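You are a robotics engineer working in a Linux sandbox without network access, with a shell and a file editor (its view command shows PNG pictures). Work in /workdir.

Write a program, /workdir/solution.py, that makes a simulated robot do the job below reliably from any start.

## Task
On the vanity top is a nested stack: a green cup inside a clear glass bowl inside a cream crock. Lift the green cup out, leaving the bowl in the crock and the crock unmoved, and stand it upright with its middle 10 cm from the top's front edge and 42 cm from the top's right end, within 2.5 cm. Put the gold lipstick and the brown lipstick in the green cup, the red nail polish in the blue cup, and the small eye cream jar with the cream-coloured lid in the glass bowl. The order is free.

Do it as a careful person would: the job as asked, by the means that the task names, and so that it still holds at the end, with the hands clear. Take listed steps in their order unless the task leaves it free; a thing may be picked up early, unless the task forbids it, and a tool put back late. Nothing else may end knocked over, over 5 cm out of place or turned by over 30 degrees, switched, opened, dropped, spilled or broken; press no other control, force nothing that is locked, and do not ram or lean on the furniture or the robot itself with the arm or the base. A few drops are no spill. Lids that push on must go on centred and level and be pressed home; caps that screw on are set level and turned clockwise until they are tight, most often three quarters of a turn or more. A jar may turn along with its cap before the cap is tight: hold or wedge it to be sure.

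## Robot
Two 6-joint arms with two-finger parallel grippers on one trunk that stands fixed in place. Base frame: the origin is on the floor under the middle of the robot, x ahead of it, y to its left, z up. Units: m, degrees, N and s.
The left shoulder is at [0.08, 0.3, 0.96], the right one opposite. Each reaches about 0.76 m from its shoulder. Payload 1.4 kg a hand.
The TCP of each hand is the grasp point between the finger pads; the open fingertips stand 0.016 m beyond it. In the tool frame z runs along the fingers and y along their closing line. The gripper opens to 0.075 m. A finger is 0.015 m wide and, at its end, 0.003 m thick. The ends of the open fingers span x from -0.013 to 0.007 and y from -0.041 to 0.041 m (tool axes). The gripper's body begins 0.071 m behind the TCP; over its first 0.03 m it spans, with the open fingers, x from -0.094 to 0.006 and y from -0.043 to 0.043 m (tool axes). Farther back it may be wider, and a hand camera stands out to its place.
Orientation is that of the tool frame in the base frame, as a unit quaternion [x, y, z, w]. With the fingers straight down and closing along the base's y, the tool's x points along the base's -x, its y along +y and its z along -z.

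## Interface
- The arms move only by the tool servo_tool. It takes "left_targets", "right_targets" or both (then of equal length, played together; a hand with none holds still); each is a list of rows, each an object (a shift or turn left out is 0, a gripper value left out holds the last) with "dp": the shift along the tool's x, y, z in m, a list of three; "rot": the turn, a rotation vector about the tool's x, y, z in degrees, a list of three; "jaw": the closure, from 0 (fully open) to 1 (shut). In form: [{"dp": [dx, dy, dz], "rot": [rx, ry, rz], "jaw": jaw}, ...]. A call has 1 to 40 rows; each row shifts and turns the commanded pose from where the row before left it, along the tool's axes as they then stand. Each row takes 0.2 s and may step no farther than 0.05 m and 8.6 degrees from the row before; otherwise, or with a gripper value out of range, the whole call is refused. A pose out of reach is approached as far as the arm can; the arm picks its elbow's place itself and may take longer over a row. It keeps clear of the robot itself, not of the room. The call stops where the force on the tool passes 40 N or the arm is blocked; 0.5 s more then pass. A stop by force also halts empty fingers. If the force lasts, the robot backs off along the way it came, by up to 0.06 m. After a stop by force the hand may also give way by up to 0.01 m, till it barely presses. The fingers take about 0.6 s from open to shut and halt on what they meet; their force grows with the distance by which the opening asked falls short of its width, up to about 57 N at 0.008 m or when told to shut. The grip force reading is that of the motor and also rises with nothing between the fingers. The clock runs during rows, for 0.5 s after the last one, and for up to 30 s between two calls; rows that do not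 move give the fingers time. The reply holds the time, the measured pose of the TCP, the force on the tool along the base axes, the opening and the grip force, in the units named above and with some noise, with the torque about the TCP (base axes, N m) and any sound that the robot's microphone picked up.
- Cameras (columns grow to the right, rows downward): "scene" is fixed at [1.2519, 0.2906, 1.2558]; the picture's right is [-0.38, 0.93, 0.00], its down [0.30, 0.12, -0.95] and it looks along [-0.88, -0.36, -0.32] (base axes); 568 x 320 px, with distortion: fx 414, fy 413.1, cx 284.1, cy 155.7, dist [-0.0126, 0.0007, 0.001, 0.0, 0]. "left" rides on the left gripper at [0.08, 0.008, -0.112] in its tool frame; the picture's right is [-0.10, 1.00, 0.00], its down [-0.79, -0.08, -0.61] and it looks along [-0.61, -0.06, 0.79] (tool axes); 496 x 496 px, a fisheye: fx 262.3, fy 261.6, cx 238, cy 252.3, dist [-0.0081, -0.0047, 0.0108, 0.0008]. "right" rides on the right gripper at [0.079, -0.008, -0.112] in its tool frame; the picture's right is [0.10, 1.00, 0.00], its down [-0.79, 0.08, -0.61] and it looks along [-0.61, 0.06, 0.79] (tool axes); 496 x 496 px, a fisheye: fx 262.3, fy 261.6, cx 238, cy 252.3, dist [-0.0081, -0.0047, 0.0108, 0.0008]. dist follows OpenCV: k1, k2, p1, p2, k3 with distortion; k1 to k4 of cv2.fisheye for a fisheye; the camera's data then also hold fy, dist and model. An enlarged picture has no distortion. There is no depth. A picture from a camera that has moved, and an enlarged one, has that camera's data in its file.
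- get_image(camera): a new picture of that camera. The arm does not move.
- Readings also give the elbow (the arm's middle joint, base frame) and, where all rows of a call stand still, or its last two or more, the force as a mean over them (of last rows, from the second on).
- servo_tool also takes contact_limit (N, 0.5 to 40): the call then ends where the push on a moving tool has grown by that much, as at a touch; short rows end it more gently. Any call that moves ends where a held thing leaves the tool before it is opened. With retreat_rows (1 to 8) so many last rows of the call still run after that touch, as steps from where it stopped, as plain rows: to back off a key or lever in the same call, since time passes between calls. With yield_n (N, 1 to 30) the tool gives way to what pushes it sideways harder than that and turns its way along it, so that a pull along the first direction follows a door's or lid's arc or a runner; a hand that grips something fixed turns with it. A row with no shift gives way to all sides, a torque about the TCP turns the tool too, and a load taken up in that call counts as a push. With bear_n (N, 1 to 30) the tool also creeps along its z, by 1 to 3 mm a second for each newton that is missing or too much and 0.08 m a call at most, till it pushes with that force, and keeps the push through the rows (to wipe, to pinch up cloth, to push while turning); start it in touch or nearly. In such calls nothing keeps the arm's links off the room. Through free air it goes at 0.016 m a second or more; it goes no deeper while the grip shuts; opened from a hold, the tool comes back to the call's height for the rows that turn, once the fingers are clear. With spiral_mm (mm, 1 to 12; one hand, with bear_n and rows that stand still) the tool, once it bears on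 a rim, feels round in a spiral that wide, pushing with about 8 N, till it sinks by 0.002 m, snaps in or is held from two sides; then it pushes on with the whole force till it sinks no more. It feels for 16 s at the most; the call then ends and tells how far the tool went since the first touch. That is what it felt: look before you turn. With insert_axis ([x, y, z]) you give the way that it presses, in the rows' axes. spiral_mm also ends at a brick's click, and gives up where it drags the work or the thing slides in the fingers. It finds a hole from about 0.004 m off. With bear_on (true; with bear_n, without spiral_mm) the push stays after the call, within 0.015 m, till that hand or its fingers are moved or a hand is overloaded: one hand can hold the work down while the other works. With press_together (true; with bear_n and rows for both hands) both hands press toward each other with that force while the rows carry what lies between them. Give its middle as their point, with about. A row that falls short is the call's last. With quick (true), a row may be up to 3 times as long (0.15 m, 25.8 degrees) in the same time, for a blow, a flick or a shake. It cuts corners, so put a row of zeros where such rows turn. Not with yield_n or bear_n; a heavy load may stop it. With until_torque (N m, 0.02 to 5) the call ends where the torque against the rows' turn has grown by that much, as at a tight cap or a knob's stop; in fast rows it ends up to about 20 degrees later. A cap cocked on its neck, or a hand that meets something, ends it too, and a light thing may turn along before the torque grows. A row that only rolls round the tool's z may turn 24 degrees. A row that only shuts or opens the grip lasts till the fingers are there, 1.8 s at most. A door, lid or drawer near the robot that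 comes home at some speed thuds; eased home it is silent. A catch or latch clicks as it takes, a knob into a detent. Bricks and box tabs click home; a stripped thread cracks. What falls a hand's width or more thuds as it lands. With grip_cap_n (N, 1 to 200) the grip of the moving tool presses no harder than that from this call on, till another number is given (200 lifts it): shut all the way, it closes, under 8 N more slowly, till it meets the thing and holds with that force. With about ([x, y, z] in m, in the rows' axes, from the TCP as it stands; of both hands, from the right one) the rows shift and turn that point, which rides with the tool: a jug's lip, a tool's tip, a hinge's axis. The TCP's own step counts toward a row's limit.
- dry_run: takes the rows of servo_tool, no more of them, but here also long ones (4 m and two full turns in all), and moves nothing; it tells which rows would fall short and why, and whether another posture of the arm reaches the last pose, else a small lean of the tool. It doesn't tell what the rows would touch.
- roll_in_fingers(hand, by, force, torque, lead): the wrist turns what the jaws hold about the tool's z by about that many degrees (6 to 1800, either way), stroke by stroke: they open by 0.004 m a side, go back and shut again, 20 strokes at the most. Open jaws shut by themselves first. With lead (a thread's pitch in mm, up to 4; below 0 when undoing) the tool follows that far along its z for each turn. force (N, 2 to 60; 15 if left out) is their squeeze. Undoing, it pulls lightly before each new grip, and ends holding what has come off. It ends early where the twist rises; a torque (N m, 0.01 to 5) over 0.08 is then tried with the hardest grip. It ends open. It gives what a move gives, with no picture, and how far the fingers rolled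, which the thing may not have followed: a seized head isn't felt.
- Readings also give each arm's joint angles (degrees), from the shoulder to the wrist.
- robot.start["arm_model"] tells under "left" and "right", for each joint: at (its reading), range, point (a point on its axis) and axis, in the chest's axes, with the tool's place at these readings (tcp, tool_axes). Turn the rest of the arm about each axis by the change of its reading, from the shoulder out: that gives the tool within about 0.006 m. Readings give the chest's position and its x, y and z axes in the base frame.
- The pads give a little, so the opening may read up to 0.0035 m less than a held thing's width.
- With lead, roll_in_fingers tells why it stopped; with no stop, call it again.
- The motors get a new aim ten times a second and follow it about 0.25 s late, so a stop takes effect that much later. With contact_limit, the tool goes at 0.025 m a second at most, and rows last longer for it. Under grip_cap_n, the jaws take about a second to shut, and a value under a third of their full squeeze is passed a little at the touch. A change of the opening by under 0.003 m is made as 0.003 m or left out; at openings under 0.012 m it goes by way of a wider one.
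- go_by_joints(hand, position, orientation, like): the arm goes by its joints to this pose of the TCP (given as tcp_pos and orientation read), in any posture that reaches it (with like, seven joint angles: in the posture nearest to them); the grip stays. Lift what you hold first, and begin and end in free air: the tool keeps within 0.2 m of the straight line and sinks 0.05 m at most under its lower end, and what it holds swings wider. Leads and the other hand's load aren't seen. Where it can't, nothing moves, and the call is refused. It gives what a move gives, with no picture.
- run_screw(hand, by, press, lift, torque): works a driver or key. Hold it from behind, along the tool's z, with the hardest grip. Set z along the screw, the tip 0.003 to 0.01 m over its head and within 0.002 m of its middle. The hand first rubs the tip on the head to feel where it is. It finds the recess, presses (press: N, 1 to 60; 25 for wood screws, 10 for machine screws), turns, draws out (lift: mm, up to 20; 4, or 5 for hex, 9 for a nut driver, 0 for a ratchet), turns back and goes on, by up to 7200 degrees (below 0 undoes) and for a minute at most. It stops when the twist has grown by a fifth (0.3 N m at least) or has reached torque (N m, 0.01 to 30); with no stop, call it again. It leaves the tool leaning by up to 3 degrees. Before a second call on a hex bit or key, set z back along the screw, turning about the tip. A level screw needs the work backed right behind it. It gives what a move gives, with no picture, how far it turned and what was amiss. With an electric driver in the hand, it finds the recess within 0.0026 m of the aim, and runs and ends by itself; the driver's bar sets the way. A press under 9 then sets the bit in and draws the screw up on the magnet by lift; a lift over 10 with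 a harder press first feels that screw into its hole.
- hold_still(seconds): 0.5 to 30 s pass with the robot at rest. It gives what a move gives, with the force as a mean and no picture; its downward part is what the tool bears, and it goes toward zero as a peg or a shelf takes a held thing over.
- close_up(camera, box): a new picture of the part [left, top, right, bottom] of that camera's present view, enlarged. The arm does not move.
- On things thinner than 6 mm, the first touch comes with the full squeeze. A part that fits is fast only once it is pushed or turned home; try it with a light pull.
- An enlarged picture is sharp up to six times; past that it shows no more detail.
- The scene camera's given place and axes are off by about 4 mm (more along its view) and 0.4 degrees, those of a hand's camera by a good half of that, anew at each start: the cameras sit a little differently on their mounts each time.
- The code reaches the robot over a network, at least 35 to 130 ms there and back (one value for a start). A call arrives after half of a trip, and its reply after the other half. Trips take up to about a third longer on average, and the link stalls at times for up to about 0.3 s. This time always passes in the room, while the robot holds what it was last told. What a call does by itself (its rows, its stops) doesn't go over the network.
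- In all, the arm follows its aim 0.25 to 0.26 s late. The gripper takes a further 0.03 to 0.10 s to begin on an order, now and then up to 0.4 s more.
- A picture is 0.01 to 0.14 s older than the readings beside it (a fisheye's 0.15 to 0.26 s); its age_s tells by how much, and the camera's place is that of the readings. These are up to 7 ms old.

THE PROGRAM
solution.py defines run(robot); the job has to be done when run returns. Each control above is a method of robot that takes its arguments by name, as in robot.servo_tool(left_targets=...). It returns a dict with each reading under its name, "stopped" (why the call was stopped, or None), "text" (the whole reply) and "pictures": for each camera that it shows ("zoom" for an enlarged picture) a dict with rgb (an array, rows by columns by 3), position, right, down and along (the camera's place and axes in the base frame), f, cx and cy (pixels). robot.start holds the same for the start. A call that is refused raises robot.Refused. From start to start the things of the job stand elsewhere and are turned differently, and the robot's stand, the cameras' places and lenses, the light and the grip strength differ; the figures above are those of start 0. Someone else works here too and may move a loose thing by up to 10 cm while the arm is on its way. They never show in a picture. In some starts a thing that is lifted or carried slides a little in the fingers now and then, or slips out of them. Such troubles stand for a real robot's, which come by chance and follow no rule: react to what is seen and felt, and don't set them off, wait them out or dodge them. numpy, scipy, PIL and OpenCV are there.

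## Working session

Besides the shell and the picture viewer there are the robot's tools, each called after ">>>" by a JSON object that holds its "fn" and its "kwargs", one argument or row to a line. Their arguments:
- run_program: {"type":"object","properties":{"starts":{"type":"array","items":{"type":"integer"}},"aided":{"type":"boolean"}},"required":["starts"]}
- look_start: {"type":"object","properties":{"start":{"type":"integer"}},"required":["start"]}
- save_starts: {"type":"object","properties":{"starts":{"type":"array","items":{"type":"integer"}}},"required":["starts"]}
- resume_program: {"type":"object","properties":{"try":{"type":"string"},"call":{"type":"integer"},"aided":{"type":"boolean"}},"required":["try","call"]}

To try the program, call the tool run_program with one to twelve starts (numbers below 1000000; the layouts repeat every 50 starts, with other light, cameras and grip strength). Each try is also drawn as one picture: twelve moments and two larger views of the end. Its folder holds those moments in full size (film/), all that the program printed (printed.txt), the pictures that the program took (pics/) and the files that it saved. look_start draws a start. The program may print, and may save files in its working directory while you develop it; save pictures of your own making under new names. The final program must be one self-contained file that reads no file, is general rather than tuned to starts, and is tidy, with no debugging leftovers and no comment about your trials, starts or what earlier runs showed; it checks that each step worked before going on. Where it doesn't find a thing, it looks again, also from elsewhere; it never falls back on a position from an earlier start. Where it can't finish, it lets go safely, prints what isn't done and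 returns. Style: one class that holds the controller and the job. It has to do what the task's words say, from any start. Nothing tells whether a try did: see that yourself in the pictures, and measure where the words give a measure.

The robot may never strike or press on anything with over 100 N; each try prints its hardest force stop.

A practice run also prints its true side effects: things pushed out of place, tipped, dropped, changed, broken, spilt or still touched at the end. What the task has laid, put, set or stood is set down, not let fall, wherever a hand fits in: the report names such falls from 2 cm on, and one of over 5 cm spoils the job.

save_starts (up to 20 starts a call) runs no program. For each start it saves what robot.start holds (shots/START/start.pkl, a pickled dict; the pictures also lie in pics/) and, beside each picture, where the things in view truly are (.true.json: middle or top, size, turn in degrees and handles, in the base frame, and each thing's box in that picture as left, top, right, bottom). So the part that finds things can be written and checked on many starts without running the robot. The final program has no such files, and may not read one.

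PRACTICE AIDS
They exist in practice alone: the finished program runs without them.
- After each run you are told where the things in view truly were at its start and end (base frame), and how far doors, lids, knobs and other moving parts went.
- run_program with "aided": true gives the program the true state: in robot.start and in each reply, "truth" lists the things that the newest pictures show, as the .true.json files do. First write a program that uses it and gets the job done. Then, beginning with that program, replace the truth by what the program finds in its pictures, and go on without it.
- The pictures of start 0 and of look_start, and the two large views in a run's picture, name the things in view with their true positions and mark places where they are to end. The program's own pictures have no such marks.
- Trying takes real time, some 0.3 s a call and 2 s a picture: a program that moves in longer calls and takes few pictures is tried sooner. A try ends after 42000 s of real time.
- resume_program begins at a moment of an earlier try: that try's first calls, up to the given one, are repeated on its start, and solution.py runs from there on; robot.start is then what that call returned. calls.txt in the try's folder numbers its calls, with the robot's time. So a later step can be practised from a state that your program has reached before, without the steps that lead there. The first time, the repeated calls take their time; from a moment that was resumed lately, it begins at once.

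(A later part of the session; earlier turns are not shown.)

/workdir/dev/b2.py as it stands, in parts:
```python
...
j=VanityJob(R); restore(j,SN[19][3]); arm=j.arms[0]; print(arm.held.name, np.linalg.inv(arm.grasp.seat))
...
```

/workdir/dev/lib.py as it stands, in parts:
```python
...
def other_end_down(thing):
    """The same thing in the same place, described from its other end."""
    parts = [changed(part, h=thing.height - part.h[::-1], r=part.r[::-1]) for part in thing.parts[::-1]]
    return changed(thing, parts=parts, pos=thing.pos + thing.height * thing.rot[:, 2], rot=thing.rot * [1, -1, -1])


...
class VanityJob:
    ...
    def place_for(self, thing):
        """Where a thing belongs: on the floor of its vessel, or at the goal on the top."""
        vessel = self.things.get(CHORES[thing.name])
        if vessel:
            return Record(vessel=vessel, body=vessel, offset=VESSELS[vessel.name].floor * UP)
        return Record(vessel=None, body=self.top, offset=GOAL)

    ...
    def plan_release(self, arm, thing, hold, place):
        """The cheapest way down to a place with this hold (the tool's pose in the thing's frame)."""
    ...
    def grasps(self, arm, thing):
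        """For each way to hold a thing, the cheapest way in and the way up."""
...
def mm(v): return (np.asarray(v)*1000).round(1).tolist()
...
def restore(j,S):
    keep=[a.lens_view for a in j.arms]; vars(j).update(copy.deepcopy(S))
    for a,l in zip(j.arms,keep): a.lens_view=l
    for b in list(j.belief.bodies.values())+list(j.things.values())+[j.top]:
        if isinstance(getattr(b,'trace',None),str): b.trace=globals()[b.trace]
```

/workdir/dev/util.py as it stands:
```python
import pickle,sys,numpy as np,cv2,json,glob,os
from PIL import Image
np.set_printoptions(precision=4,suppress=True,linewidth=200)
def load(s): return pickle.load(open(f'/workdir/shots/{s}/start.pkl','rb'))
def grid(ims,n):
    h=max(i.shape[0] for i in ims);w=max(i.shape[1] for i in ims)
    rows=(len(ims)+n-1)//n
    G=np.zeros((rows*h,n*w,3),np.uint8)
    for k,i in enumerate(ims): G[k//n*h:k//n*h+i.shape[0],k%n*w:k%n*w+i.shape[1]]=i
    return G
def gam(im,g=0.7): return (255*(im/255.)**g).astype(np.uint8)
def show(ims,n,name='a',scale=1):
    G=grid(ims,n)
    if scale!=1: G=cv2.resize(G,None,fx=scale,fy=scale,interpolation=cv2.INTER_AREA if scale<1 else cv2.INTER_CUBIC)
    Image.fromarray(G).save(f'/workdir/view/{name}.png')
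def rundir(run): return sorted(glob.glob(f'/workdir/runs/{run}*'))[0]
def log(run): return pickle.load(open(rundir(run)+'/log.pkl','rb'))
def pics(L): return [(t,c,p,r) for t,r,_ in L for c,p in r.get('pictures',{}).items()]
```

>>> {"fn": "run_program", "kwargs": {
  "starts": [12,14,15,16],
  "aided": true
}}

```text
start 12: the program ran to its end; ended at 448 s after 166 calls; force stops 0; side effects: none; picture: runs/020_start12/film.png
truly, at the start (base frame, m): tumbler middle [0.636, -0.099, 0.92], turned -135.0 degrees; right vanity top top [0.643, -0.064, 0.86], turned -135.0 degrees; eye cream jar middle [0.523, -0.014, 0.878], turned -135.0 degrees; glass blending bowl middle [0.636, -0.099, 0.892], turned -135.0 degrees; lipstick middle [0.566, 0.057, 0.893], turned -135.0 degrees; nail polish bottle middle [0.389, -0.12, 0.878], turned -135.0 degrees; rinse cup middle [0.477, -0.22, 0.908], turned -20.0 degrees; lipstick middle [0.445, -0.064, 0.893], turned -135.0 degrees; nail polish cap middle [0.389, -0.12, 0.913], turned -135.0 degrees; lipstick cap middle [0.445, -0.064, 0.91], turned -135.0 degrees; lipstick cap middle [0.566, 0.057, 0.91], turned -135.0 degrees; eye cream jar lid middle [0.523, -0.014, 0.893], turned -135.0 degrees; right vanity drawer middle [0.568, -0.105, 0.705], slid to 0.0 (shut 0.0, open 0.328); right tip-out tray middle [0.734, 0.277, 0.717], turned to -0.0 degrees (shut 0.0, open 40.0); salt crock middle [0.636, -0.099, 0.898], turned -135.0 degrees
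truly, at the end (base frame, m): tumbler middle [0.662, 0.116, 0.908], turned -99.0 degrees; right vanity top top [0.643, -0.064, 0.86], turned -135.0 degrees; eye cream jar middle [0.634, -0.1, 0.9], turned -147.0 degrees; glass blending bowl middle [0.636, -0.099, 0.892], turned -135.0 degrees; lipstick middle [0.646, 0.119, 0.926], turned -124.0 degrees; nail polish bottle middle [0.485, -0.212, 0.882], turned -138.0 degrees; rinse cup middle [0.477, -0.22, 0.908], turned -21.0 degrees; lipstick middle [0.666, 0.126, 0.926], turned -102.0 degrees; nail polish cap middle [0.485, -0.212, 0.917], turned -138.0 degrees; lipstick cap middle [0.643, 0.12, 0.943], turned -124.0 degrees; lipstick cap middle [0.661, 0.131, 0.941], turned -102.0 degrees; eye cream jar lid middle [0.634, -0.099, 0.915], turned -147.0 degrees; room spray button middle [0.783, -0.32, 1.114], slid to -0.0 (shut 0.0, open 0.003); salt crock middle [0.636, -0.099, 0.898], turned -135.0 degrees; room spray middle [0.783, -0.32, 0.981], turned -175.0 degrees
truly, parts that move: right vanity drawer slides from 0 (shut) to 328 (open) mm: 0 at the start, 0 to 0 on the way, 0 at the end; right tip-out tray turns from 0 (shut) to 40 (open) degrees: -0 at the start, -0 to -0 on the way, -0 at the end; detangler spray button slides from 0 (shut) to 6 (open) mm: -0 at the start, -0 to -0 on the way, -0 at the end; room spray button slides from 0 (shut) to 3 (open) mm: -0 at the start, -0 to -0 on the way, -0 at the end; curl mist spray button slides from 0 (shut) to 6 (open) mm: -0 at the start, -0 to -0 on the way, -0 at the end
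Mishap: the nail polish is not where it was.
Mishap: the left arm stopped: the held thing left the tool.
Mishap: the jar is not where it was.

start 14: the program ran to its end; ended at 384 s after 152 calls; force stops 0; side effects: eye cream was dropped, not set down; eye cream jar was let fall 9 cm into its place; picture: runs/020_start14/film.png
truly, at the start (base frame, m): tumbler middle [0.636, -0.099, 0.92], turned -135.0 degrees; right vanity top top [0.643, -0.064, 0.86], turned -135.0 degrees; eye cream jar middle [0.523, -0.014, 0.878], turned -135.0 degrees; glass blending bowl middle [0.636, -0.099, 0.892], turned -135.0 degrees; lipstick middle [0.566, 0.057, 0.893], turned -135.0 degrees; nail polish bottle middle [0.389, -0.12, 0.878], turned -135.0 degrees; rinse cup middle [0.48, -0.21, 0.908], turned 117.0 degrees; lipstick middle [0.445, -0.064, 0.893], turned -135.0 degrees; nail polish cap middle [0.389, -0.12, 0.913], turned -135.0 degrees; lipstick cap middle [0.445, -0.064, 0.91], turned -135.0 degrees; lipstick cap middle [0.566, 0.057, 0.91], turned -135.0 degrees; eye cream jar lid middle [0.523, -0.014, 0.893], turned -135.0 degrees; right vanity drawer middle [0.568, -0.105, 0.705], slid to 0.0 (shut 0.0, open 0.328); right tip-out tray middle [0.734, 0.277, 0.717], turned to -0.0 degrees (shut 0.0, open 40.0); salt crock middle [0.636, -0.099, 0.898], turned -135.0 degrees
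truly, at the end (base frame, m): tumbler middle [0.665, 0.114, 0.908], turned -100.0 degrees; right vanity top top [0.643, -0.064, 0.86], turned -135.0 degrees; eye cream jar middle [0.598, -0.005, 0.878], turned 133.0 degrees; glass blending bowl middle [0.636, -0.099, 0.892], turned -135.0 degrees; lipstick middle [0.666, 0.123, 0.922], turned -122.0 degrees; nail polish bottle middle [0.491, -0.205, 0.882], turned -162.0 degrees; rinse cup middle [0.48, -0.21, 0.908], turned 116.0 degrees; lipstick middle [0.651, 0.105, 0.925], turned -93.0 degrees; nail polish cap middle [0.491, -0.205, 0.917], turned -162.0 degrees; lipstick cap middle [0.647, 0.108, 0.941], turned -93.0 degrees; lipstick cap middle [0.673, 0.126, 0.937], turned -122.0 degrees
truly, parts that move: right vanity drawer slides from 0 (shut) to 328 (open) mm: 0 at the start, 0 to 0 on the way, 0 at the end; right tip-out tray turns from 0 (shut) to 40 (open) degrees: -0 at the start, -0 to -0 on the way, -0 at the end; detangler spray button slides from 0 (shut) to 6 (open) mm: -0 at the start, -0 to -0 on the way, -0 at the end; room spray button slides from 0 (shut) to 3 (open) mm: -0 at the start, -0 to -0 on the way, -0 at the end; curl mist spray button slides from 0 (shut) to 6 (open) mm: -0 at the start, -0 to -0 on the way, -0 at the end
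Mishap: the blue cup is not where it was.
Mishap: the green cup is not where it was.
Mishap: the right arm stopped: the held thing left the tool.
Mishap: no way to carry the jar.
Mishap: no way to carry the jar.
Mishap: no way to carry the jar.
Mishap: no way to carry the jar.
Mishap: no way to carry the jar.
Not done: the jar is not in the glass bowl.

start 15: the program ran to its end; ended at 452 s after 179 calls; force stops 0; side effects: polish red on the floor; polish red/cap on the floor; picture: runs/020_start15/film.png
truly, at the start (base frame, m): tumbler middle [0.636, -0.099, 0.92], turned -135.0 degrees; right vanity top top [0.643, -0.064, 0.86], turned -135.0 degrees; eye cream jar middle [0.523, -0.014, 0.878], turned -135.0 degrees; glass blending bowl middle [0.636, -0.099, 0.892], turned -135.0 degrees; lipstick middle [0.566, 0.057, 0.893], turned -135.0 degrees; nail polish bottle middle [0.389, -0.12, 0.878], turned -135.0 degrees; rinse cup middle [0.503, -0.187, 0.908], turned -137.0 degrees; lipstick middle [0.445, -0.064, 0.893], turned -135.0 degrees; nail polish cap middle [0.389, -0.12, 0.913], turned -135.0 degrees; lipstick cap middle [0.445, -0.064, 0.91], turned -135.0 degrees; lipstick cap middle [0.566, 0.057, 0.91], turned -135.0 degrees; salt crock middle [0.636, -0.099, 0.898], turned -135.0 degrees; eye cream jar lid middle [0.523, -0.014, 0.893], turned -135.0 degrees; right vanity drawer middle [0.568, -0.105, 0.705], slid to 0.0 (shut 0.0, open 0.328); right tip-out tray middle [0.734, 0.277, 0.717], turned to -0.0 degrees (shut 0.0, open 40.0); room spray middle [0.783, -0.32, 0.981], turned -175.0 degrees
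truly, at the end (base frame, m): tumbler middle [0.664, 0.113, 0.908], turned -114.0 degrees; right vanity top top [0.643, -0.064, 0.86], turned -135.0 degrees; eye cream jar middle [0.635, -0.101, 0.899], turned -150.0 degrees; glass blending bowl middle [0.636, -0.099, 0.891], turned -135.0 degrees; nail polish bottle middle [0.317, 0.01, 0.013], turned 84.0 degrees; rinse cup middle [0.503, -0.187, 0.908], turned -137.0 degrees; lipstick middle [0.659, 0.121, 0.926], turned -124.0 degrees; eye cream jar lid middle [0.635, -0.102, 0.914], turned -150.0 degrees; lipstick cap middle [0.663, 0.118, 0.942], turned -124.0 degrees; salt crock middle [0.636, -0.099, 0.898], turned -135.0 degrees; room spray button middle [0.783, -0.32, 1.114], slid to -0.0 (shut 0.0, open 0.003)
truly, parts that move: right vanity drawer slides from 0 (shut) to 328 (open) mm: 0 at the start, 0 to 0 on the way, 0 at the end; right tip-out tray turns from 0 (shut) to 40 (open) degrees: -0 at the start, -0 to -0 on the way, -0 at the end; room spray button slides from 0 (shut) to 3 (open) mm: -0 at the start, -0 to -0 on the way, -0 at the end; detangler spray button slides from 0 (shut) to 6 (open) mm: -0 at the start, -0 to -0 on the way, -0 at the end; curl mist spray button slides from 0 (shut) to 6 (open) mm: -0 at the start, -0 to -0 on the way, -0 at the end
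Mishap: the right arm stopped: the held thing left the tool.
Mishap: the green cup is not where it was.
Not done: the nail polish is not in the blue cup.

start 16: the program ran to its end; ended at 456 s after 188 calls; force stops 0; side effects: none; picture: runs/020_start16/film.png
truly, at the start (base frame, m): tumbler middle [0.672, -0.064, 0.92], turned -135.0 degrees; right vanity top top [0.679, -0.028, 0.86], turned -135.0 degrees; eye cream jar middle [0.559, 0.021, 0.878], turned -135.0 degrees; glass blending bowl middle [0.672, -0.064, 0.892], turned -135.0 degrees; lipstick middle [0.601, 0.092, 0.893], turned -135.0 degrees; nail polish bottle middle [0.424, -0.085, 0.878], turned -135.0 degrees; rinse cup middle [0.518, -0.19, 0.908], turned 48.0 degrees; lipstick middle [0.481, -0.028, 0.893], turned -135.0 degrees; nail polish cap middle [0.424, -0.085, 0.913], turned -135.0 degrees; lipstick cap middle [0.481, -0.028, 0.91], turned -135.0 degrees; lipstick cap middle [0.601, 0.092, 0.91], turned -135.0 degrees; eye cream jar lid middle [0.559, 0.021, 0.893], turned -135.0 degrees; right vanity drawer middle [0.603, -0.069, 0.705], slid to 0.0 (shut 0.0, open 0.328); salt crock middle [0.672, -0.064, 0.898], turned -135.0 degrees; right tip-out tray middle [0.769, 0.313, 0.717], turned to -0.0 degrees (shut 0.0, open 40.0); room spray middle [0.819, -0.284, 0.981], turned -175.0 degrees
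truly, at the end (base frame, m): tumbler middle [0.7, 0.152, 0.908], turned -127.0 degrees; right vanity top top [0.679, -0.028, 0.86], turned -135.0 degrees; eye cream jar middle [0.676, -0.065, 0.897], turned -157.0 degrees; glass blending bowl middle [0.672, -0.064, 0.891], turned -135.0 degrees; lipstick middle [0.703, 0.147, 0.923], turned -130.0 degrees; nail polish bottle middle [0.526, -0.179, 0.882], turned -135.0 degrees; rinse cup middle [0.518, -0.189, 0.908], turned 48.0 degrees; lipstick middle [0.565, -0.043, 0.87], turned -113.0 degrees; nail polish cap middle [0.526, -0.179, 0.917], turned -135.0 degrees
truly, parts that move: right vanity drawer slides from 0 (shut) to 328 (open) mm: 0 at the start, 0 to 0 on the way, 0 at the end; right tip-out tray turns from 0 (shut) to 40 (open) degrees: -0 at the start, -0 to -0 on the way, -0 at the end; room spray button slides from 0 (shut) to 3 (open) mm: -0 at the start, -0 to -0 on the way, -0 at the end; detangler spray button slides from 0 (shut) to 6 (open) mm: -0 at the start, -0 to -0 on the way, -0 at the end; curl mist spray button slides from 0 (shut) to 6 (open) mm: -0 at the start, -0 to -0 on the way, -0 at the end
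Mishap: the fingers missed the gold lipstick.
Mishap: the fingers missed the gold lipstick.
Mishap: the left arm stopped: the held thing left the tool.
Mishap: no way to carry the brown lipstick.
Mishap: no way to carry the brown lipstick.
Mishap: no way to carry the brown lipstick.
Mishap: no way to carry the brown lipstick.
Not done: the brown lipstick is not in the green cup.
```

```bash
cd /workdir/dev && python sm.py 020 1
```

```text
== 020_start12 166 calls
 cup-goal 63:0,4/4 64:-3,2/5 65:0,5/6 66:2,7/6 67:1,4 68:-2,3
  {'salt crocck': [0, 0], 'rinse cupup': [0, 0]} tilts {'eye r': (2, 0.88), 'lips0': (24, 0.889), 'naile': (0, 0.864), 'lips1': (1, 0.884)}
  believed cup-goal [[-26.0, -217.0], [2.0, 4.0], [-2.0, -0.0], [-0.0, -1.0], [-1.0, -1.0], [-2.0, -0.0], [-2.0, 0.0]] goal err [-9.  4.]
    EVENTS ['move nail polish', 'drop gold lipstick', 'move jar']
    EVENT believed nail polish shifted by [9.4, -47.9, 0.0]
    DOUBT ['nail polish']
    MISHAP pick call 17 the nail polish is not where it was
    account 1 [] missing ['nail polish'] 0.3 s
    EVENT dropped at call 84
    MISHAP put call 84 the left arm stopped: the held thing left the tool
    EVENT believed jar shifted by [-68.7, -13.1, 0.0]
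    DOUBT ['jar']
    MISHAP pick call 137 the jar is not where it was
  plans nail polish right 1.2 [18 0.058 17 0 ] 6.0 [0 0 0 0.01 0  | nail polish right 0.6 [18 0.058 0 0 ] 6.0 [0 0 0 0.01 0  | green cup right 4.4 [70 0.077 5 0 ] 3.9 [15 0 12 -0.003 0  | gold lipstick left 2.3 [50 0.061 1 0 ] 8.3 [0 7 0 0.015 5  | gold lipstick left 2.3 [50 0.061 1 0 ] 8.3 [0 7 0 0.015 5  | brown lipstick left 2.1 [46 0.061 1 0 ] 7.8 [15 7 12 0.01 9  | jar right 1.7 [38 0.03 0 0 ] 3.3 [ 0 0 12 0.004 0  | jar right 1.7 [38 0.03 2 0 ] 3.3 [ 0 0 12 0.004 0 
== 020_start14 152 calls
 cup-goal 65:-1,0/9 66:-2,-2/8 67:0,1/6 68:-1,-1/5 69:-3,-2/4 70:4,2/3 71:2,1/2 72:3,2 73:1,1
  {'salt crocck': [0, 0], 'rinse cupup': [0, 0]} tilts {'eye r': (89, 0.857), 'lips0': (19, 0.889), 'naile': (0, 0.864), 'lips1': (1, 0.884)}
  believed cup-goal [[-25.0, -215.0], [6.0, 2.0], [3.0, -0.0], [4.0, -2.0], [2.0, -2.0], [2.0, -1.0], [2.0, -1.0], [2.0, -1.0], [2.0, -1.0], [3.0, -0.0]] goal err [8. 1.]
    EVENTS ['vessel nail polish', 'move green cup', 'drop jar']
    EVENT believed blue cup shifted by [68.4, -8.2, 0.0]
    DOUBT ['blue cup']
    MISHAP put call 26 the blue cup is not where it was
    EVENT believed green cup shifted by [15.3, 48.3, 0.0]
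    look 14 call 44 left  FAIL crock:0.8/0.17 green:0.5/0.05 gold :0.4/0.68 jar:0.3/0.30 ('green cup', [660.4, -55.1]) jump [0.0, 0.0, 0.0]
    look 15 call 44 left ROUGH FAIL crock:1.0/0.35 green:0.5/0.06 gold :0.4/0.96 jar:0.4/0.91 ('green cup', [660.4, -55.1]) jump [0.0, 0.0, 0.0]
    MISHAP pick call 44 the green cup is not where it was
    DOUBT ['crock']
    look 20 call 60 right  FAIL gold :0.3/0.11  jump [0.0, 0.0, 0.0]
    look 21 call 63 right  FAIL gold :0.2/0.07  jump [0.0, 0.0, 0.0]
       !! 138 None ['time: 348.5', 'heard: thud']
    EVENT dropped at call 139
    MISHAP put call 139 the right arm stopped: the held thing left the tool
    PLAN none jar
    PLAN none jar
    MISHAP carry call 144 no way to carry the jar
    PLAN none jar
    PLAN none jar
    MISHAP carry call 145 no way to carry the jar
    PLAN none jar
    PLAN none jar
    MISHAP carry call 146 no way to carry the jar
    PLAN none jar
    PLAN none jar
    MISHAP carry call 148 no way to carry the jar
    PLAN none jar
    PLAN none jar
    MISHAP carry call 150 no way to carry the jar
    DONE {'nail polish': True, 'green cup': True, 'gold lipstick': True, 'brown lipstick': True, 'jar': False}
  plans nail polish right 0.6 [18 0.058 2 0 ] 6.6 [ 0 0 12 0.01 0  | green cup left 6.8 [66 0.077 1 10 ] 0.5 [ 0 0 0 -0.003 0  | green cup right 4.4 [70 0.077 9 0 ] 9.1 [-15 3 12 -0.003 0  | gold lipstick left 2.4 [54 0.061 0 0 ] 8.5 [0 7 0 0.015 5  | brown lipstick left 2.8 [58 0.061 2 0 ] 14.5 [ 0 7 0 0.022 15  | jar right 1.7 [42 0.03 1 0 ] 4.3 [ 0 0 12 0.004 0  | none jar | none jar | none jar | none jar | none jar | none jar | none jar | none jar | none jar | none jar
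== 020_start15 179 calls
 cup-goal 64:-39,-37/4 65:-40,-37/4 66:-39,-36/3 67:-38,-36 117:-37,-36 118:-37,-37 134:-41,-36/1 140:-5,2/1 147:-4,1/2 148:-4,0/2 149:-2,0/2 150:-1,0/2 152:0,0
  {'salt crocck': [0, 0], 'rinse cupup': [0, 0]} tilts {'eye r': (6, 0.878), 'lips0': (19, 0.891), 'naile': (88, -0.001), 'lips1': (1, 0.885)}
  believed cup-goal [[2.0, 1.0], [3.0, 2.0], [-33.0, -36.0], [6.0, -0.0], [4.0, -1.0]] goal err [-1. -3.]
    EVENTS ['drop nail polish', 'cup brown lipstick']
       !! 26 None ['time: 75.0', 'heard: thud, thud']
    EVENT dropped at call 27
    MISHAP put call 27 the right arm stopped: the held thing left the tool
    account 1 [] missing ['nail polish'] 0.1 s
    account 2 [] missing ['nail polish'] 0.1 s
    account 3 [] missing ['nail polish'] 0.1 s
    account 4 [] missing ['nail polish'] 0.2 s
    account 5 [] missing ['nail polish'] 0.2 s
    account 6 [] missing ['nail polish'] 0.2 s
    account 7 [] missing ['nail polish'] 0.2 s
    EVENT false goal [0.1005 0.3668 0.    ]
    account 1 [] missing ['nail polish'] 0.1 s
    account 1 [] missing ['nail polish'] 0.1 s
    EVENT cup believed at the true goal
    DOUBT ['green cup']
    MISHAP put call 107 the green cup is not where it was
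    account 2 [('green cup', [629.2, 73.9, 859.9], 0, None, [1.68, 0.81])] missing ['nail polish'] 0.3 s
    account 1 [] missing ['nail polish'] 0.1 s
    account 1 [] missing ['nail polish'] 0.1 s
    account 1 [] missing ['nail polish'] 0.1 s
    DONE {'nail polish': False, 'green cup': True, 'gold lipstick': True, 'brown lipstick': True, 'jar': True}
  plans nail polish right 0.6 [18 0.058 2 0 ] 6.7 [ 0 0 12 0.01 0  | green cup right 3.9 [62 0.077 18 0 ] 1.4 [-15 0 0 -0.003 0  | gold lipstick left 3.9 [46 0.061 31 0 ] 8.2 [0 7 0 0.015 5  | brown lipstick left 2.6 [54 0.061 1 0 ] 14.3 [-15 0 0 0.022 13  | green cup left 1.5 [50 0.068 1 0 ] 0.9 [ 0 0 0 -0.003 0  | jar right 1.7 [42 0.03 11 0 ] 3.9 [-15 0 12 0.004 0 
== 020_start16 188 calls
 cup-goal 55:-1,3/4 56:-2,3/4 58:0,3
  {'salt crocck': [0, 0], 'rinse cupup': [0, 1]} tilts {'eye r': (22, 0.871), 'lips0': (90, 0.859), 'naile': (0, 0.864), 'lips1': (25, 0.888)}
  believed cup-goal [[3.0, 2.0], [1.0, 1.0], [1.0, 1.0], [1.0, 1.0], [2.0, 2.0], [2.0, 2.0], [5.0, 2.0], [4.0, 2.0], [4.0, 2.0], [4.0, 2.0], [4.0, 2.0]] goal err [ 2. -0.]
    EVENTS ['move gold lipstick', 'drop brown lipstick', 'vessel jar']
    EVENT believed gold lipstick shifted by [57.4, -20.5, 0.0]
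    MISHAP pick call 72 the fingers missed the gold lipstick
    MISHAP pick call 86 the fingers missed the gold lipstick
    DOUBT ['gold lipstick']
       !! 102 None ['time: 254.9', 'heard: thud, thud']
    EVENT dropped at call 103
    MISHAP put call 103 the left arm stopped: the held thing left the tool
    PLAN none brown lipstick
    EVENT believed crock shifted by [-32.4, 8.8, 0.0]
    DOUBT ['crock']
    PLAN none brown lipstick
    PLAN none brown lipstick
    MISHAP carry call 182 no way to carry the brown lipstick
    PLAN none brown lipstick
    PLAN none brown lipstick
    MISHAP carry call 184 no way to carry the brown lipstick
    PLAN none brown lipstick
    PLAN none brown lipstick
    MISHAP carry call 185 no way to carry the brown lipstick
    PLAN none brown lipstick
    PLAN none brown lipstick
    MISHAP carry call 186 no way to carry the brown lipstick
    DONE {'nail polish': True, 'green cup': True, 'gold lipstick': True, 'brown lipstick': False, 'jar': True}
  plans nail polish right 0.7 [18 0.058 0 0 ] 6.8 [ 0 0 12 0.01 0  | green cup left 13.8 [66 0.077 11 10 ] 0.6 [ 0 0 0 -0.003 0  | gold lipstick left 2.9 [58 0.061 1 0 ] 8.8 [0 7 0 0.015 5  | gold lipstick left 3.0 [58 0.061 6 0 ] 8.8 [0 7 0 0.015 5  | brown lipstick left 2.5 [54 0.061 2 0 ] 8.7 [0 7 0 0.015 5  | none brown lipstick | jar right 1.9 [46 0.03 2 0 ] 0.9 [ 0 0 0 -0.003 0  | jar right 1.9 [46 0.03 0 0 ] 8.1 [-15 7 12 0.01 0  | gold lipstick left 2.4 [54 0.061 1 0 ] 8.7 [0 7 0 0.015 5  | none brown lipstick | none brown lipstick | none brown lipstick | none brown lipstick | none brown lipstick | none brown lipstick | none brown lipstick | none brown lipstick
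```

```bash
cd /workdir/dev && grep -v "^  drive\|^ settle" ../runs/020_start16/log.txt | sed -n '/EVENT believed gold/,$p' | cut -c1-240
```

```text
EVENT believed gold lipstick shifted by [57.4, -20.5, 0.0]
MAP {'crock': [674.5, -67.6], 'green': [705.4, 149.8], 'blue ': [519.8, -194.5], 'nail ': [522.6, -194.6], 'gold ': [660.8, 69.0], 'brown': [482.5, -32.0], 'jar': [561.3, 17.7]} goal [702.0, 147.7]
PLAN gold lipstick left 2.9 [58.     0.061  1.     0.   ] 8.8 [0.    7.    0.    0.015 5.   ] 3.2 s
  jaws 62 0.048 -> 0.0483 0.1
look 17 call 64 left  ok crock:0.7/0.63 green:0.9/0.81 gold :0.7/0.70 jar:0.8/0.93 ('gold lipstick', [659.7, 70.9]) jump [-0.5, -0.8, -2.5]
look 18 call 66 left  ok crock:0.7/0.74 green:0.9/0.85 gold :0.7/0.52 jar:0.8/0.96 ('gold lipstick', [661.7, 69.8]) jump [0.3, 0.6, -0.2]
  jaws 71 0.0 -> 0.0007 0.0
  jaws 72 0.048 -> 0.0483 0.1
MISHAP pick call 72 the fingers missed the gold lipstick
  jaws 75 0.075 -> 0.075 0.0
look 19 call 76 left  ok crock:1.0/0.73 green:0.6/0.83 gold :0.4/0.01 brown:0.5/0.91 jar:0.7/0.68  jump [0.6, -0.9, 3.1]
MAP {'crock': [675.0, -67.9], 'green': [703.1, 148.9], 'blue ': [519.5, -194.4], 'nail ': [522.2, -194.5], 'gold ': [660.9, 69.6], 'brown': [482.6, -31.1], 'jar': [560.7, 18.2]} goal [701.8, 147.7]
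PLAN gold lipstick left 3.0 [58.     0.061  6.     0.   ] 8.8 [0.    7.    0.    0.015 5.   ] 2.8 s
  jaws 77 0.048 -> 0.0469 0.0
look 20 call 79 left  ok crock:0.8/0.70 green:0.9/0.91 gold :0.7/0.60 jar:0.8/0.96 ('gold lipstick', [661.4, 76.1]) jump [0.3, 1.5, -2.0]
look 21 call 81 left  ok crock:0.8/0.73 green:0.9/0.91 gold :0.7/0.52 jar:0.6/0.97 ('gold lipstick', [660.3, 75.4]) jump [-0.4, -1.5, -0.3]
  jaws 85 0.0 -> 0.0002 0.0
  jaws 86 0.048 -> 0.0481 0.0
MISHAP pick call 86 the fingers missed the gold lipstick
  jaws 89 0.075 -> 0.075 0.0
look 22 call 90 left  ok crock:1.0/0.72 green:0.4/0.79 blue :0.8/0.95 gold :0.4/0.01 jar:0.7/0.81  jump [-0.5, -1.3, -0.7]
DOUBT ['gold lipstick']
account 1 [('gold lipstick', [603.3, 87.9, 860.0], 0, None, [0.41, 0.94])] missing [] 0.3 s
MAP {'crock': [674.5, -67.5], 'green': [703.4, 148.7], 'blue ': [520.7, -193.3], 'nail ': [522.6, -194.4], 'gold ': [603.3, 87.9], 'brown': [482.7, -31.2], 'jar': [560.5, 17.3]} goal [702.2, 147.7]
PLAN brown lipstick left 2.5 [54.     0.061  2.     0.   ] 8.7 [0.    7.    0.    0.015 5.   ] 7.9 s
  jaws 91 0.048 -> 0.0469 0.2
look 23 call 93 left  ok crock:0.7/0.80 green:0.8/0.91 blue :0.7/0.97 gold :0.8/1.00 brown:1.0/0.94 jar:0.8/0.92 ('brown lipstick', [485.5, -34.6]) jump [-0.0, 1.4, -1.3]
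look 24 call 95 left  ok crock:0.7/0.83 green:0.5/0.98 blue :0.7/0.97 gold :0.8/0.98 brown:1.0/0.97 jar:0.8/0.94 ('brown lipstick', [485.5, -34.9]) jump [0.7, 1.2, -1.2]
  jaws 97 0.0 -> 0.0202 24.2
look 25 call 100 left  ok crock:0.8/0.84 green:0.3/0.96 blue :1.0/0.98 gold :0.8/1.00 jar:0.8/0.84  jump [0.2, 0.1, -1.4]
   hold 0.9821239973597061 pad [1.1, 61.7] pitch 55.1 y -0.0 centre [485.3, -35.8, 918.8] w 0.0202
   truth [('glass ble', [0.672, -0.064, 0.891], 0), ('lipstick', [0.481, -0.03, 0.918], 0)]
 way 8.8 [0.    7.    0.    0.015 5.   ]
   !! 102 None ['time: 254.9', 'heard: thud, thud']
EVENT dropped at call 103
MISHAP put call 103 the left arm stopped: the held thing left the tool
  jaws 107 0.075 -> 0.075 0.1
look 26 call 108 left  ok crock:1.0/0.70 green:0.8/0.96 blue :0.4/0.81 gold :0.7/0.97 jar:0.7/0.79  jump [1.0, -1.3, -0.3]
   truth [('lipstick', [0.565, -0.043, 0.87], 90)]
account 1 [('brown lipstick', [538.2, -34.0, 869.3], 91, None, [1.0, 0.99])] missing [] 0.3 s
MAP {'crock': [673.7, -67.3], 'green': [703.0, 149.4], 'blue ': [518.2, -192.3], 'nail ': [522.2, -191.6], 'gold ': [604.2, 89.4], 'brown': [538.2, -34.0], 'jar': [560.5, 18.1]} goal [702.1, 148.1]
PLAN none brown lipstick
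PLAN jar right 1.9 [46.    0.03  2.    0.  ] 0.9 [ 0.     0.     0.    -0.003  0.   ] 0.9 s
  jaws 110 0.064 -> 0.0651 0.0
look 27 call 112 right  ok crock:0.7/0.85 green:0.6/0.98 gold :0.7/0.96 brown:1.0/0.91 jar:0.8/0.93 ('jar', [559.2, 17.9]) jump [-2.4, 0.8, -4.4]
look 28 call 114 right  ok crock:0.7/0.88 green:0.5/0.97 gold :0.4/0.94 brown:1.0/0.94 jar:0.8/0.97 ('jar', [558.8, 17.7]) jump [-0.6, 0.6, -1.7]
  jaws 117 0.0 -> 0.0373 24.0
look 29 call 120 right  ok crock:0.9/0.88 green:0.3/1.00 gold :0.2/1.00 brown:1.0/0.96  jump [-0.2, -0.9, -2.5]
   hold 1.0 pad [1.2, 32.1] pitch 46.5 y 0.7 centre [557.1, 16.3, 897.2] w 0.0373
   truth [('eye cream', [0.557, 0.019, 0.896], 1)]
EVENT believed crock shifted by [-32.4, 8.8, 0.0]
 way 0.8 [ 0.     0.     0.    -0.003  0.   ]
look 30 call 122 right  ok crock:0.8/0.45 green:0.4/0.94 gold :0.2/0.92 brown:0.6/0.91  jump [0.2, -1.3, 0.7]
   hold 0.9865793511029001 pad [1.3, 32.0] pitch 46.3 y 0.5 centre [469.9, -15.6, 912.2] w 0.0373
   truth [('eye cream', [0.471, -0.012, 0.911], 0)]
 way 0.8 [ 0.     0.     0.    -0.003  0.   ]
look 31 call 124 right  ok crock:0.7/0.55 green:0.4/0.90 gold :0.4/0.88 brown:0.6/0.94  jump [-0.2, 0.4, -0.9]
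   hold 0.9799790156948147 pad [1.2, 32.0] pitch 46.3 y 0.5 centre [468.0, -15.1, 889.8] w 0.0373
   truth [('eye cream', [0.469, -0.012, 0.889], 0)]
  jaws 128 0.0453 -> 0.0453 0.1
  jaws 131 0.075 -> 0.075 0.1
look 32 call 132 right  ok crock:0.7/0.23 green:1.0/0.99 blue :0.3/0.95 gold :0.7/0.97 brown:0.7/0.99 jar:0.6/0.71  jump [-0.1, -0.6, -1.4]
   truth [('eye cream', [0.474, -0.008, 0.878], 0)]
DOUBT ['crock']
account 1 [('crock', [674.7, -67.3, 860.1], 0, None, [0.77, 0.86])] missing [] 0.3 s
MAP {'crock': [674.7, -67.3], 'green': [704.2, 149.9], 'blue ': [519.3, -193.0], 'nail ': [520.4, -192.0], 'gold ': [604.2, 90.5], 'brown': [538.0, -32.2], 'jar': [474.3, -7.8]} goal [702.4, 148.0]
PLAN jar right 1.9 [46.    0.03  0.    0.  ] 8.1 [-15.     7.    12.     0.01   0.  ] 3.2 s
  jaws 133 0.064 -> 0.0633 0.0
look 33 call 135 right  ok crock:0.7/0.89 green:0.8/0.87 blue :0.4/0.90 gold :0.6/0.82 brown:1.0/0.95 jar:0.8/0.87 ('jar', [476.3, -10.3]) jump [0.6, -0.6, -0.6]
look 34 call 137 right  ok crock:0.6/0.86 green:0.7/0.90 gold :0.5/0.92 brown:1.0/0.88 jar:0.8/0.98 ('jar', [475.3, -11.1]) jump [-1.4, 1.0, -1.2]
  jaws 141 0.0 -> 0.037 24.7
look 35 call 144 right  ok crock:0.9/0.89 green:0.4/0.89 gold :0.3/0.94 brown:1.0/0.84  jump [-0.2, -1.0, -0.8]
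   hold 0.9963741300550337 pad [1.5, 28.6] pitch 45.3 y -0.1 centre [472.6, -14.7, 903.1] w 0.037
   truth [('eye cream', [0.473, -0.011, 0.902], 0)]
 way 8.4 [-15.     7.    12.     0.01   0.  ]
look 36 call 146 right  ok crock:0.9/0.93 green:1.0/0.91 gold :0.2/0.26 ('crock', [673.7, -67.2]) jump [-0.5, 3.0, -3.1]
   hold 0.9776809432427856 pad [2.3, 28.6] pitch 46.0 y 0.1 centre [668.0, -66.2, 971.4] w 0.037
   truth [('eye cream', [0.667, -0.063, 0.972], 18)]
 way 8.1 [-15.     7.    12.     0.01   0.  ]
look 37 call 148 right  ok crock:0.8/0.95 green:1.0/0.95 gold :0.3/0.76 brown:0.4/1.00 ('crock', [673.8, -67.0]) jump [0.1, 0.6, -1.2]
   hold 0.8929446618656074 pad [0.0, 28.8] pitch 45.7 y -0.1 centre [671.7, -68.9, 945.8] w 0.037
   truth [('eye cream', [0.668, -0.066, 0.946], 14)]
  jaws 152 0.045 -> 0.0451 0.1
  jaws 155 0.075 -> 0.075 0.0
look 38 call 156 right  ok crock:1.0/0.78 green:1.0/0.91 brown:1.0/0.97  jump [1.0, -0.0, -0.9]
   truth [('eye cream', [0.676, -0.066, 0.897], 22)]
  within jar [-0.5, -0.7, 20.0] [10.2, -3.3, 69.2]
MAP {'crock': [674.3, -67.5], 'green': [704.3, 149.8], 'blue ': [518.8, -192.0], 'nail ': [521.6, -192.2], 'gold ': [604.3, 90.5], 'brown': [537.6, -32.3], 'jar': [673.4, -67.7]} goal [702.7, 148.2]
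PLAN gold lipstick left 2.4 [54.     0.061  1.     0.   ] 8.7 [0.    7.    0.    0.015 5.   ] 4.3 s
  jaws 158 0.048 -> 0.0469 0.0
look 39 call 160 left  ok crock:0.7/0.73 green:0.8/0.94 blue :0.5/1.00 gold :0.7/0.97 brown:1.0/0.88 ('gold lipstick', [605.4, 89.3]) jump [-0.6, 0.5, -0.3]
look 40 call 162 left  ok crock:0.7/0.85 green:0.8/0.89 blue :0.2/0.72 gold :0.7/0.95 brown:1.0/0.93 ('gold lipstick', [605.2, 89.4]) jump [0.4, 1.5, -0.8]
  jaws 167 0.0 -> 0.0202 24.8
look 41 call 170 left  ok crock:0.9/0.78 green:1.0/0.93 brown:1.0/0.94  jump [0.5, 0.7, -1.3]
   hold 0.9941557740326231 pad [0.4, 59.4] pitch 55.1 y -0.1 centre [605.2, 89.4, 915.6] w 0.0202
   truth [('eye cream', [0.676, -0.065, 0.897], 22), ('lipstick', [0.601, 0.092, 0.916], 0)]
 way 10.8 [0.    7.    0.    0.015 5.   ]
look 42 call 172 left  ok crock:0.5/0.87 green:0.7/0.99 ('green cup', [704.8, 149.0]) jump [-0.4, -2.6, 1.0]
   hold 0.9727943931589507 pad [0.3, 59.3] pitch 55.7 y 0.0 centre [687.1, 149.8, 1007.2] w 0.0202
   truth [('lipstick', [0.684, 0.152, 1.006], 8)]
 way 11.0 [0.    7.    0.    0.015 5.   ]
look 43 call 175 left  ok crock:0.5/0.90 green:0.9/0.79 ('green cup', [703.1, 149.1]) jump [-0.1, -1.2, -1.0]
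   hold None pad [0.3, 59.3] pitch 55.7 y 0.0 centre [693.5, 149.7, 970.2] w 0.0202
   truth [('lipstick', [0.69, 0.153, 0.97], 9)]
  jaws 178 0.0282 -> 0.0283 0.1
  jaws 181 0.075 -> 0.0745 0.1
look 44 call 182 left  ok crock:1.0/0.66 green:0.6/0.79 blue :0.6/0.97 brown:1.0/1.00  jump [-3.4, 0.4, 7.1]
   truth [('lipstick', [0.703, 0.147, 0.923], 25)]
  within gold lipstick [-7.2, 2.9, 27.0] [22.7, -19.4, 63.3]
MAP {'crock': [674.8, -67.1], 'green': [707.0, 150.0], 'blue ': [519.3, -192.6], 'nail ': [521.8, -191.4], 'gold ': [696.1, 152.1], 'brown': [539.0, -34.8], 'jar': [674.3, -68.6]} goal [702.4, 148.3]
PLAN none brown lipstick
PLAN none brown lipstick
MISHAP carry call 182 no way to carry the brown lipstick
look 45 call 184 left  ok crock:0.8/0.80 blue :0.6/1.00 brown:1.0/0.97  jump [0.4, 0.0, -5.3]
MAP {'crock': [674.5, -67.2], 'green': [706.8, 150.3], 'blue ': [519.3, -193.0], 'nail ': [522.0, -192.6], 'gold ': [699.7, 153.0], 'brown': [538.7, -33.9], 'jar': [674.2, -67.7]} goal [702.4, 148.3]
PLAN none brown lipstick
PLAN none brown lipstick
MISHAP carry call 184 no way to carry the brown lipstick
look 46 call 185 left  ok crock:0.8/0.83 blue :0.6/1.00 brown:1.0/0.97  jump [0.0, 0.0, -0.2]
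MAP {'crock': [674.5, -67.3], 'green': [706.8, 150.3], 'blue ': [519.3, -193.1], 'nail ': [522.0, -193.1], 'gold ': [699.6, 153.2], 'brown': [538.5, -33.6], 'jar': [674.0, -67.9]} goal [702.4, 148.3]
PLAN none brown lipstick
PLAN none brown lipstick
MISHAP carry call 185 no way to carry the brown lipstick
look 47 call 186 left  ok crock:0.8/0.80 blue :0.6/1.00 brown:1.0/0.97  jump [-0.1, -0.1, -0.3]
MAP {'crock': [674.5, -67.3], 'green': [706.8, 150.3], 'blue ': [519.3, -193.1], 'nail ': [522.0, -193.2], 'gold ': [699.6, 153.3], 'brown': [538.5, -33.5], 'jar': [674.0, -68.0]} goal [702.5, 148.3]
PLAN none brown lipstick
PLAN none brown lipstick
MISHAP carry call 186 no way to carry the brown lipstick
look 48 call 187 left  ok crock:0.8/0.78 blue :0.6/1.00 brown:1.0/0.96  jump [-0.1, -0.0, -0.1]
MAP {'crock': [674.6, -67.3], 'green': [706.8, 150.4], 'blue ': [519.3, -193.1], 'nail ': [522.0, -193.3], 'gold ': [699.7, 153.3], 'brown': [538.4, -33.4], 'jar': [674.0, -68.0]} goal [702.5, 148.3]
DONE {'nail polish': True, 'green cup': True, 'gold lipstick': True, 'brown lipstick': False, 'jar': True}
```

```bash
cd /workdir/dev && cat b2.py util.py && cat > l1.py <<'E'
from util import *
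from lib import *
run,k,name=sys.argv[1],int(sys.argv[2]),sys.argv[3]
st,D,SN=log(run); j=VanityJob(Record(start=st)); restore(j,[s for s in SN if s[0]>=k][0][3])
t=j.things[name]; print(mm(t.pos),t.rot[:,2].round(2))
for arm in j.arms:
    for w in (t,other_end_down(t)):
        o=list(j.grasps(arm,w)); print(arm.name,[(x.note[0],x.note[1],round(x.cost,1)) for x in o if np.isfinite(x.cost)])
        for x in o:
            if np.isfinite(x.cost):
                r=j.plan_release(arm,w,x.hold,j.place_for(t)); print('   ',x.note,round(r.cost,1),r.note)
E
python l1.py 020_start16 27 "brown lipstick"; grep -n "account" ../runs/020_start14/log.txt | tail -2; grep "^look" ../runs/020_start14/log.txt | tail -7 | cut -c1-100
```

```text
from util import *
from lib import *
st,D,SN=log('017_start1')
class R: start=st
j=VanityJob(R); restore(j,SN[19][3]); arm=j.arms[0]; print(arm.held.name, np.linalg.inv(arm.grasp.seat))
place=j.place_for(arm.held)
import lib
old=lib.rate
def spy(arm,paths,room,base):
    for st_ in (0,2,4):
        a,r=solve(arm,paths[:,st_]); h,l=clearances(arm,a,room); print(st_,r.astype(int),(h*1000).round(),(l*1000).round())
    return old(arm,paths,room,base)
lib.rate=spy
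print(j.plan_release(arm,arm.held,np.linalg.inv(arm.grasp.seat),place).cost)
import pickle,sys,numpy as np,cv2,json,glob,os
from PIL import Image
np.set_printoptions(precision=4,suppress=True,linewidth=200)
def load(s): return pickle.load(open(f'/workdir/shots/{s}/start.pkl','rb'))
def grid(ims,n):
    h=max(i.shape[0] for i in ims);w=max(i.shape[1] for i in ims)
    rows=(len(ims)+n-1)//n
    G=np.zeros((rows*h,n*w,3),np.uint8)
    for k,i in enumerate(ims): G[k//n*h:k//n*h+i.shape[0],k%n*w:k%n*w+i.shape[1]]=i
    return G
def gam(im,g=0.7): return (255*(im/255.)**g).astype(np.uint8)
def show(ims,n,name='a',scale=1):
    G=grid(ims,n)
    if scale!=1: G=cv2.resize(G,None,fx=scale,fy=scale,interpolation=cv2.INTER_AREA if scale<1 else cv2.INTER_CUBIC)
    Image.fromarray(G).save(f'/workdir/view/{name}.png')
def rundir(run): return sorted(glob.glob(f'/workdir/runs/{run}*'))[0]
def log(run): return pickle.load(open(rundir(run)+'/log.pkl','rb'))
def pics(L): return [(t,c,p,r) for t,r,_ in L for c,p in r.get('pictures',{}).items()]
[538.2, -34.0, 869.3] [ 0.92 -0.4  -0.02]
left []
left []
right []
right []
85:account 1 [('crock', [644.0, -100.2, 860.0], 0, None, [0.81, 0.77]), ('green cup', [645.2, -101.7, 872.0], 0, None, [0.6, 0.9])] missing [] 0.3 s
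244:account 1 [('jar', [593.7, -17.5, 878.1], 92, None, [0.78, 0.87])] missing [] 3.8 s
look 37 call 136 right  ok crock:0.8/0.89 green:0.3/0.92  jump [-0.4, 0.1, -1.2]
look 38 call 144 right  ok crock:0.8/0.83 green:0.6/0.83 blue :0.3/0.84  jump [1.5, -0.3, 0.2]
look 39 call 145 right  ok crock:0.8/0.77 green:0.6/0.86 blue :0.3/0.84 jar:0.8/0.88  jump [0.3, -0.
look 40 call 146 right  ok crock:0.8/0.78 green:0.6/0.82 blue :0.3/0.84 jar:0.8/0.90  jump [0.3, -0.
look 41 call 148 right  ok crock:1.0/0.78 green:0.6/0.82 blue :0.6/0.92 jar:0.6/0.92  jump [0.2, -1.
look 42 call 150 right  ok crock:0.8/0.86 green:0.6/0.76 blue :0.2/0.94 jar:0.8/0.93  jump [-0.0, 0.
look 43 call 151 right  ok crock:0.8/0.81 green:0.6/0.74 blue :0.2/0.88 jar:0.8/0.90  jump [0.1, -0.
```

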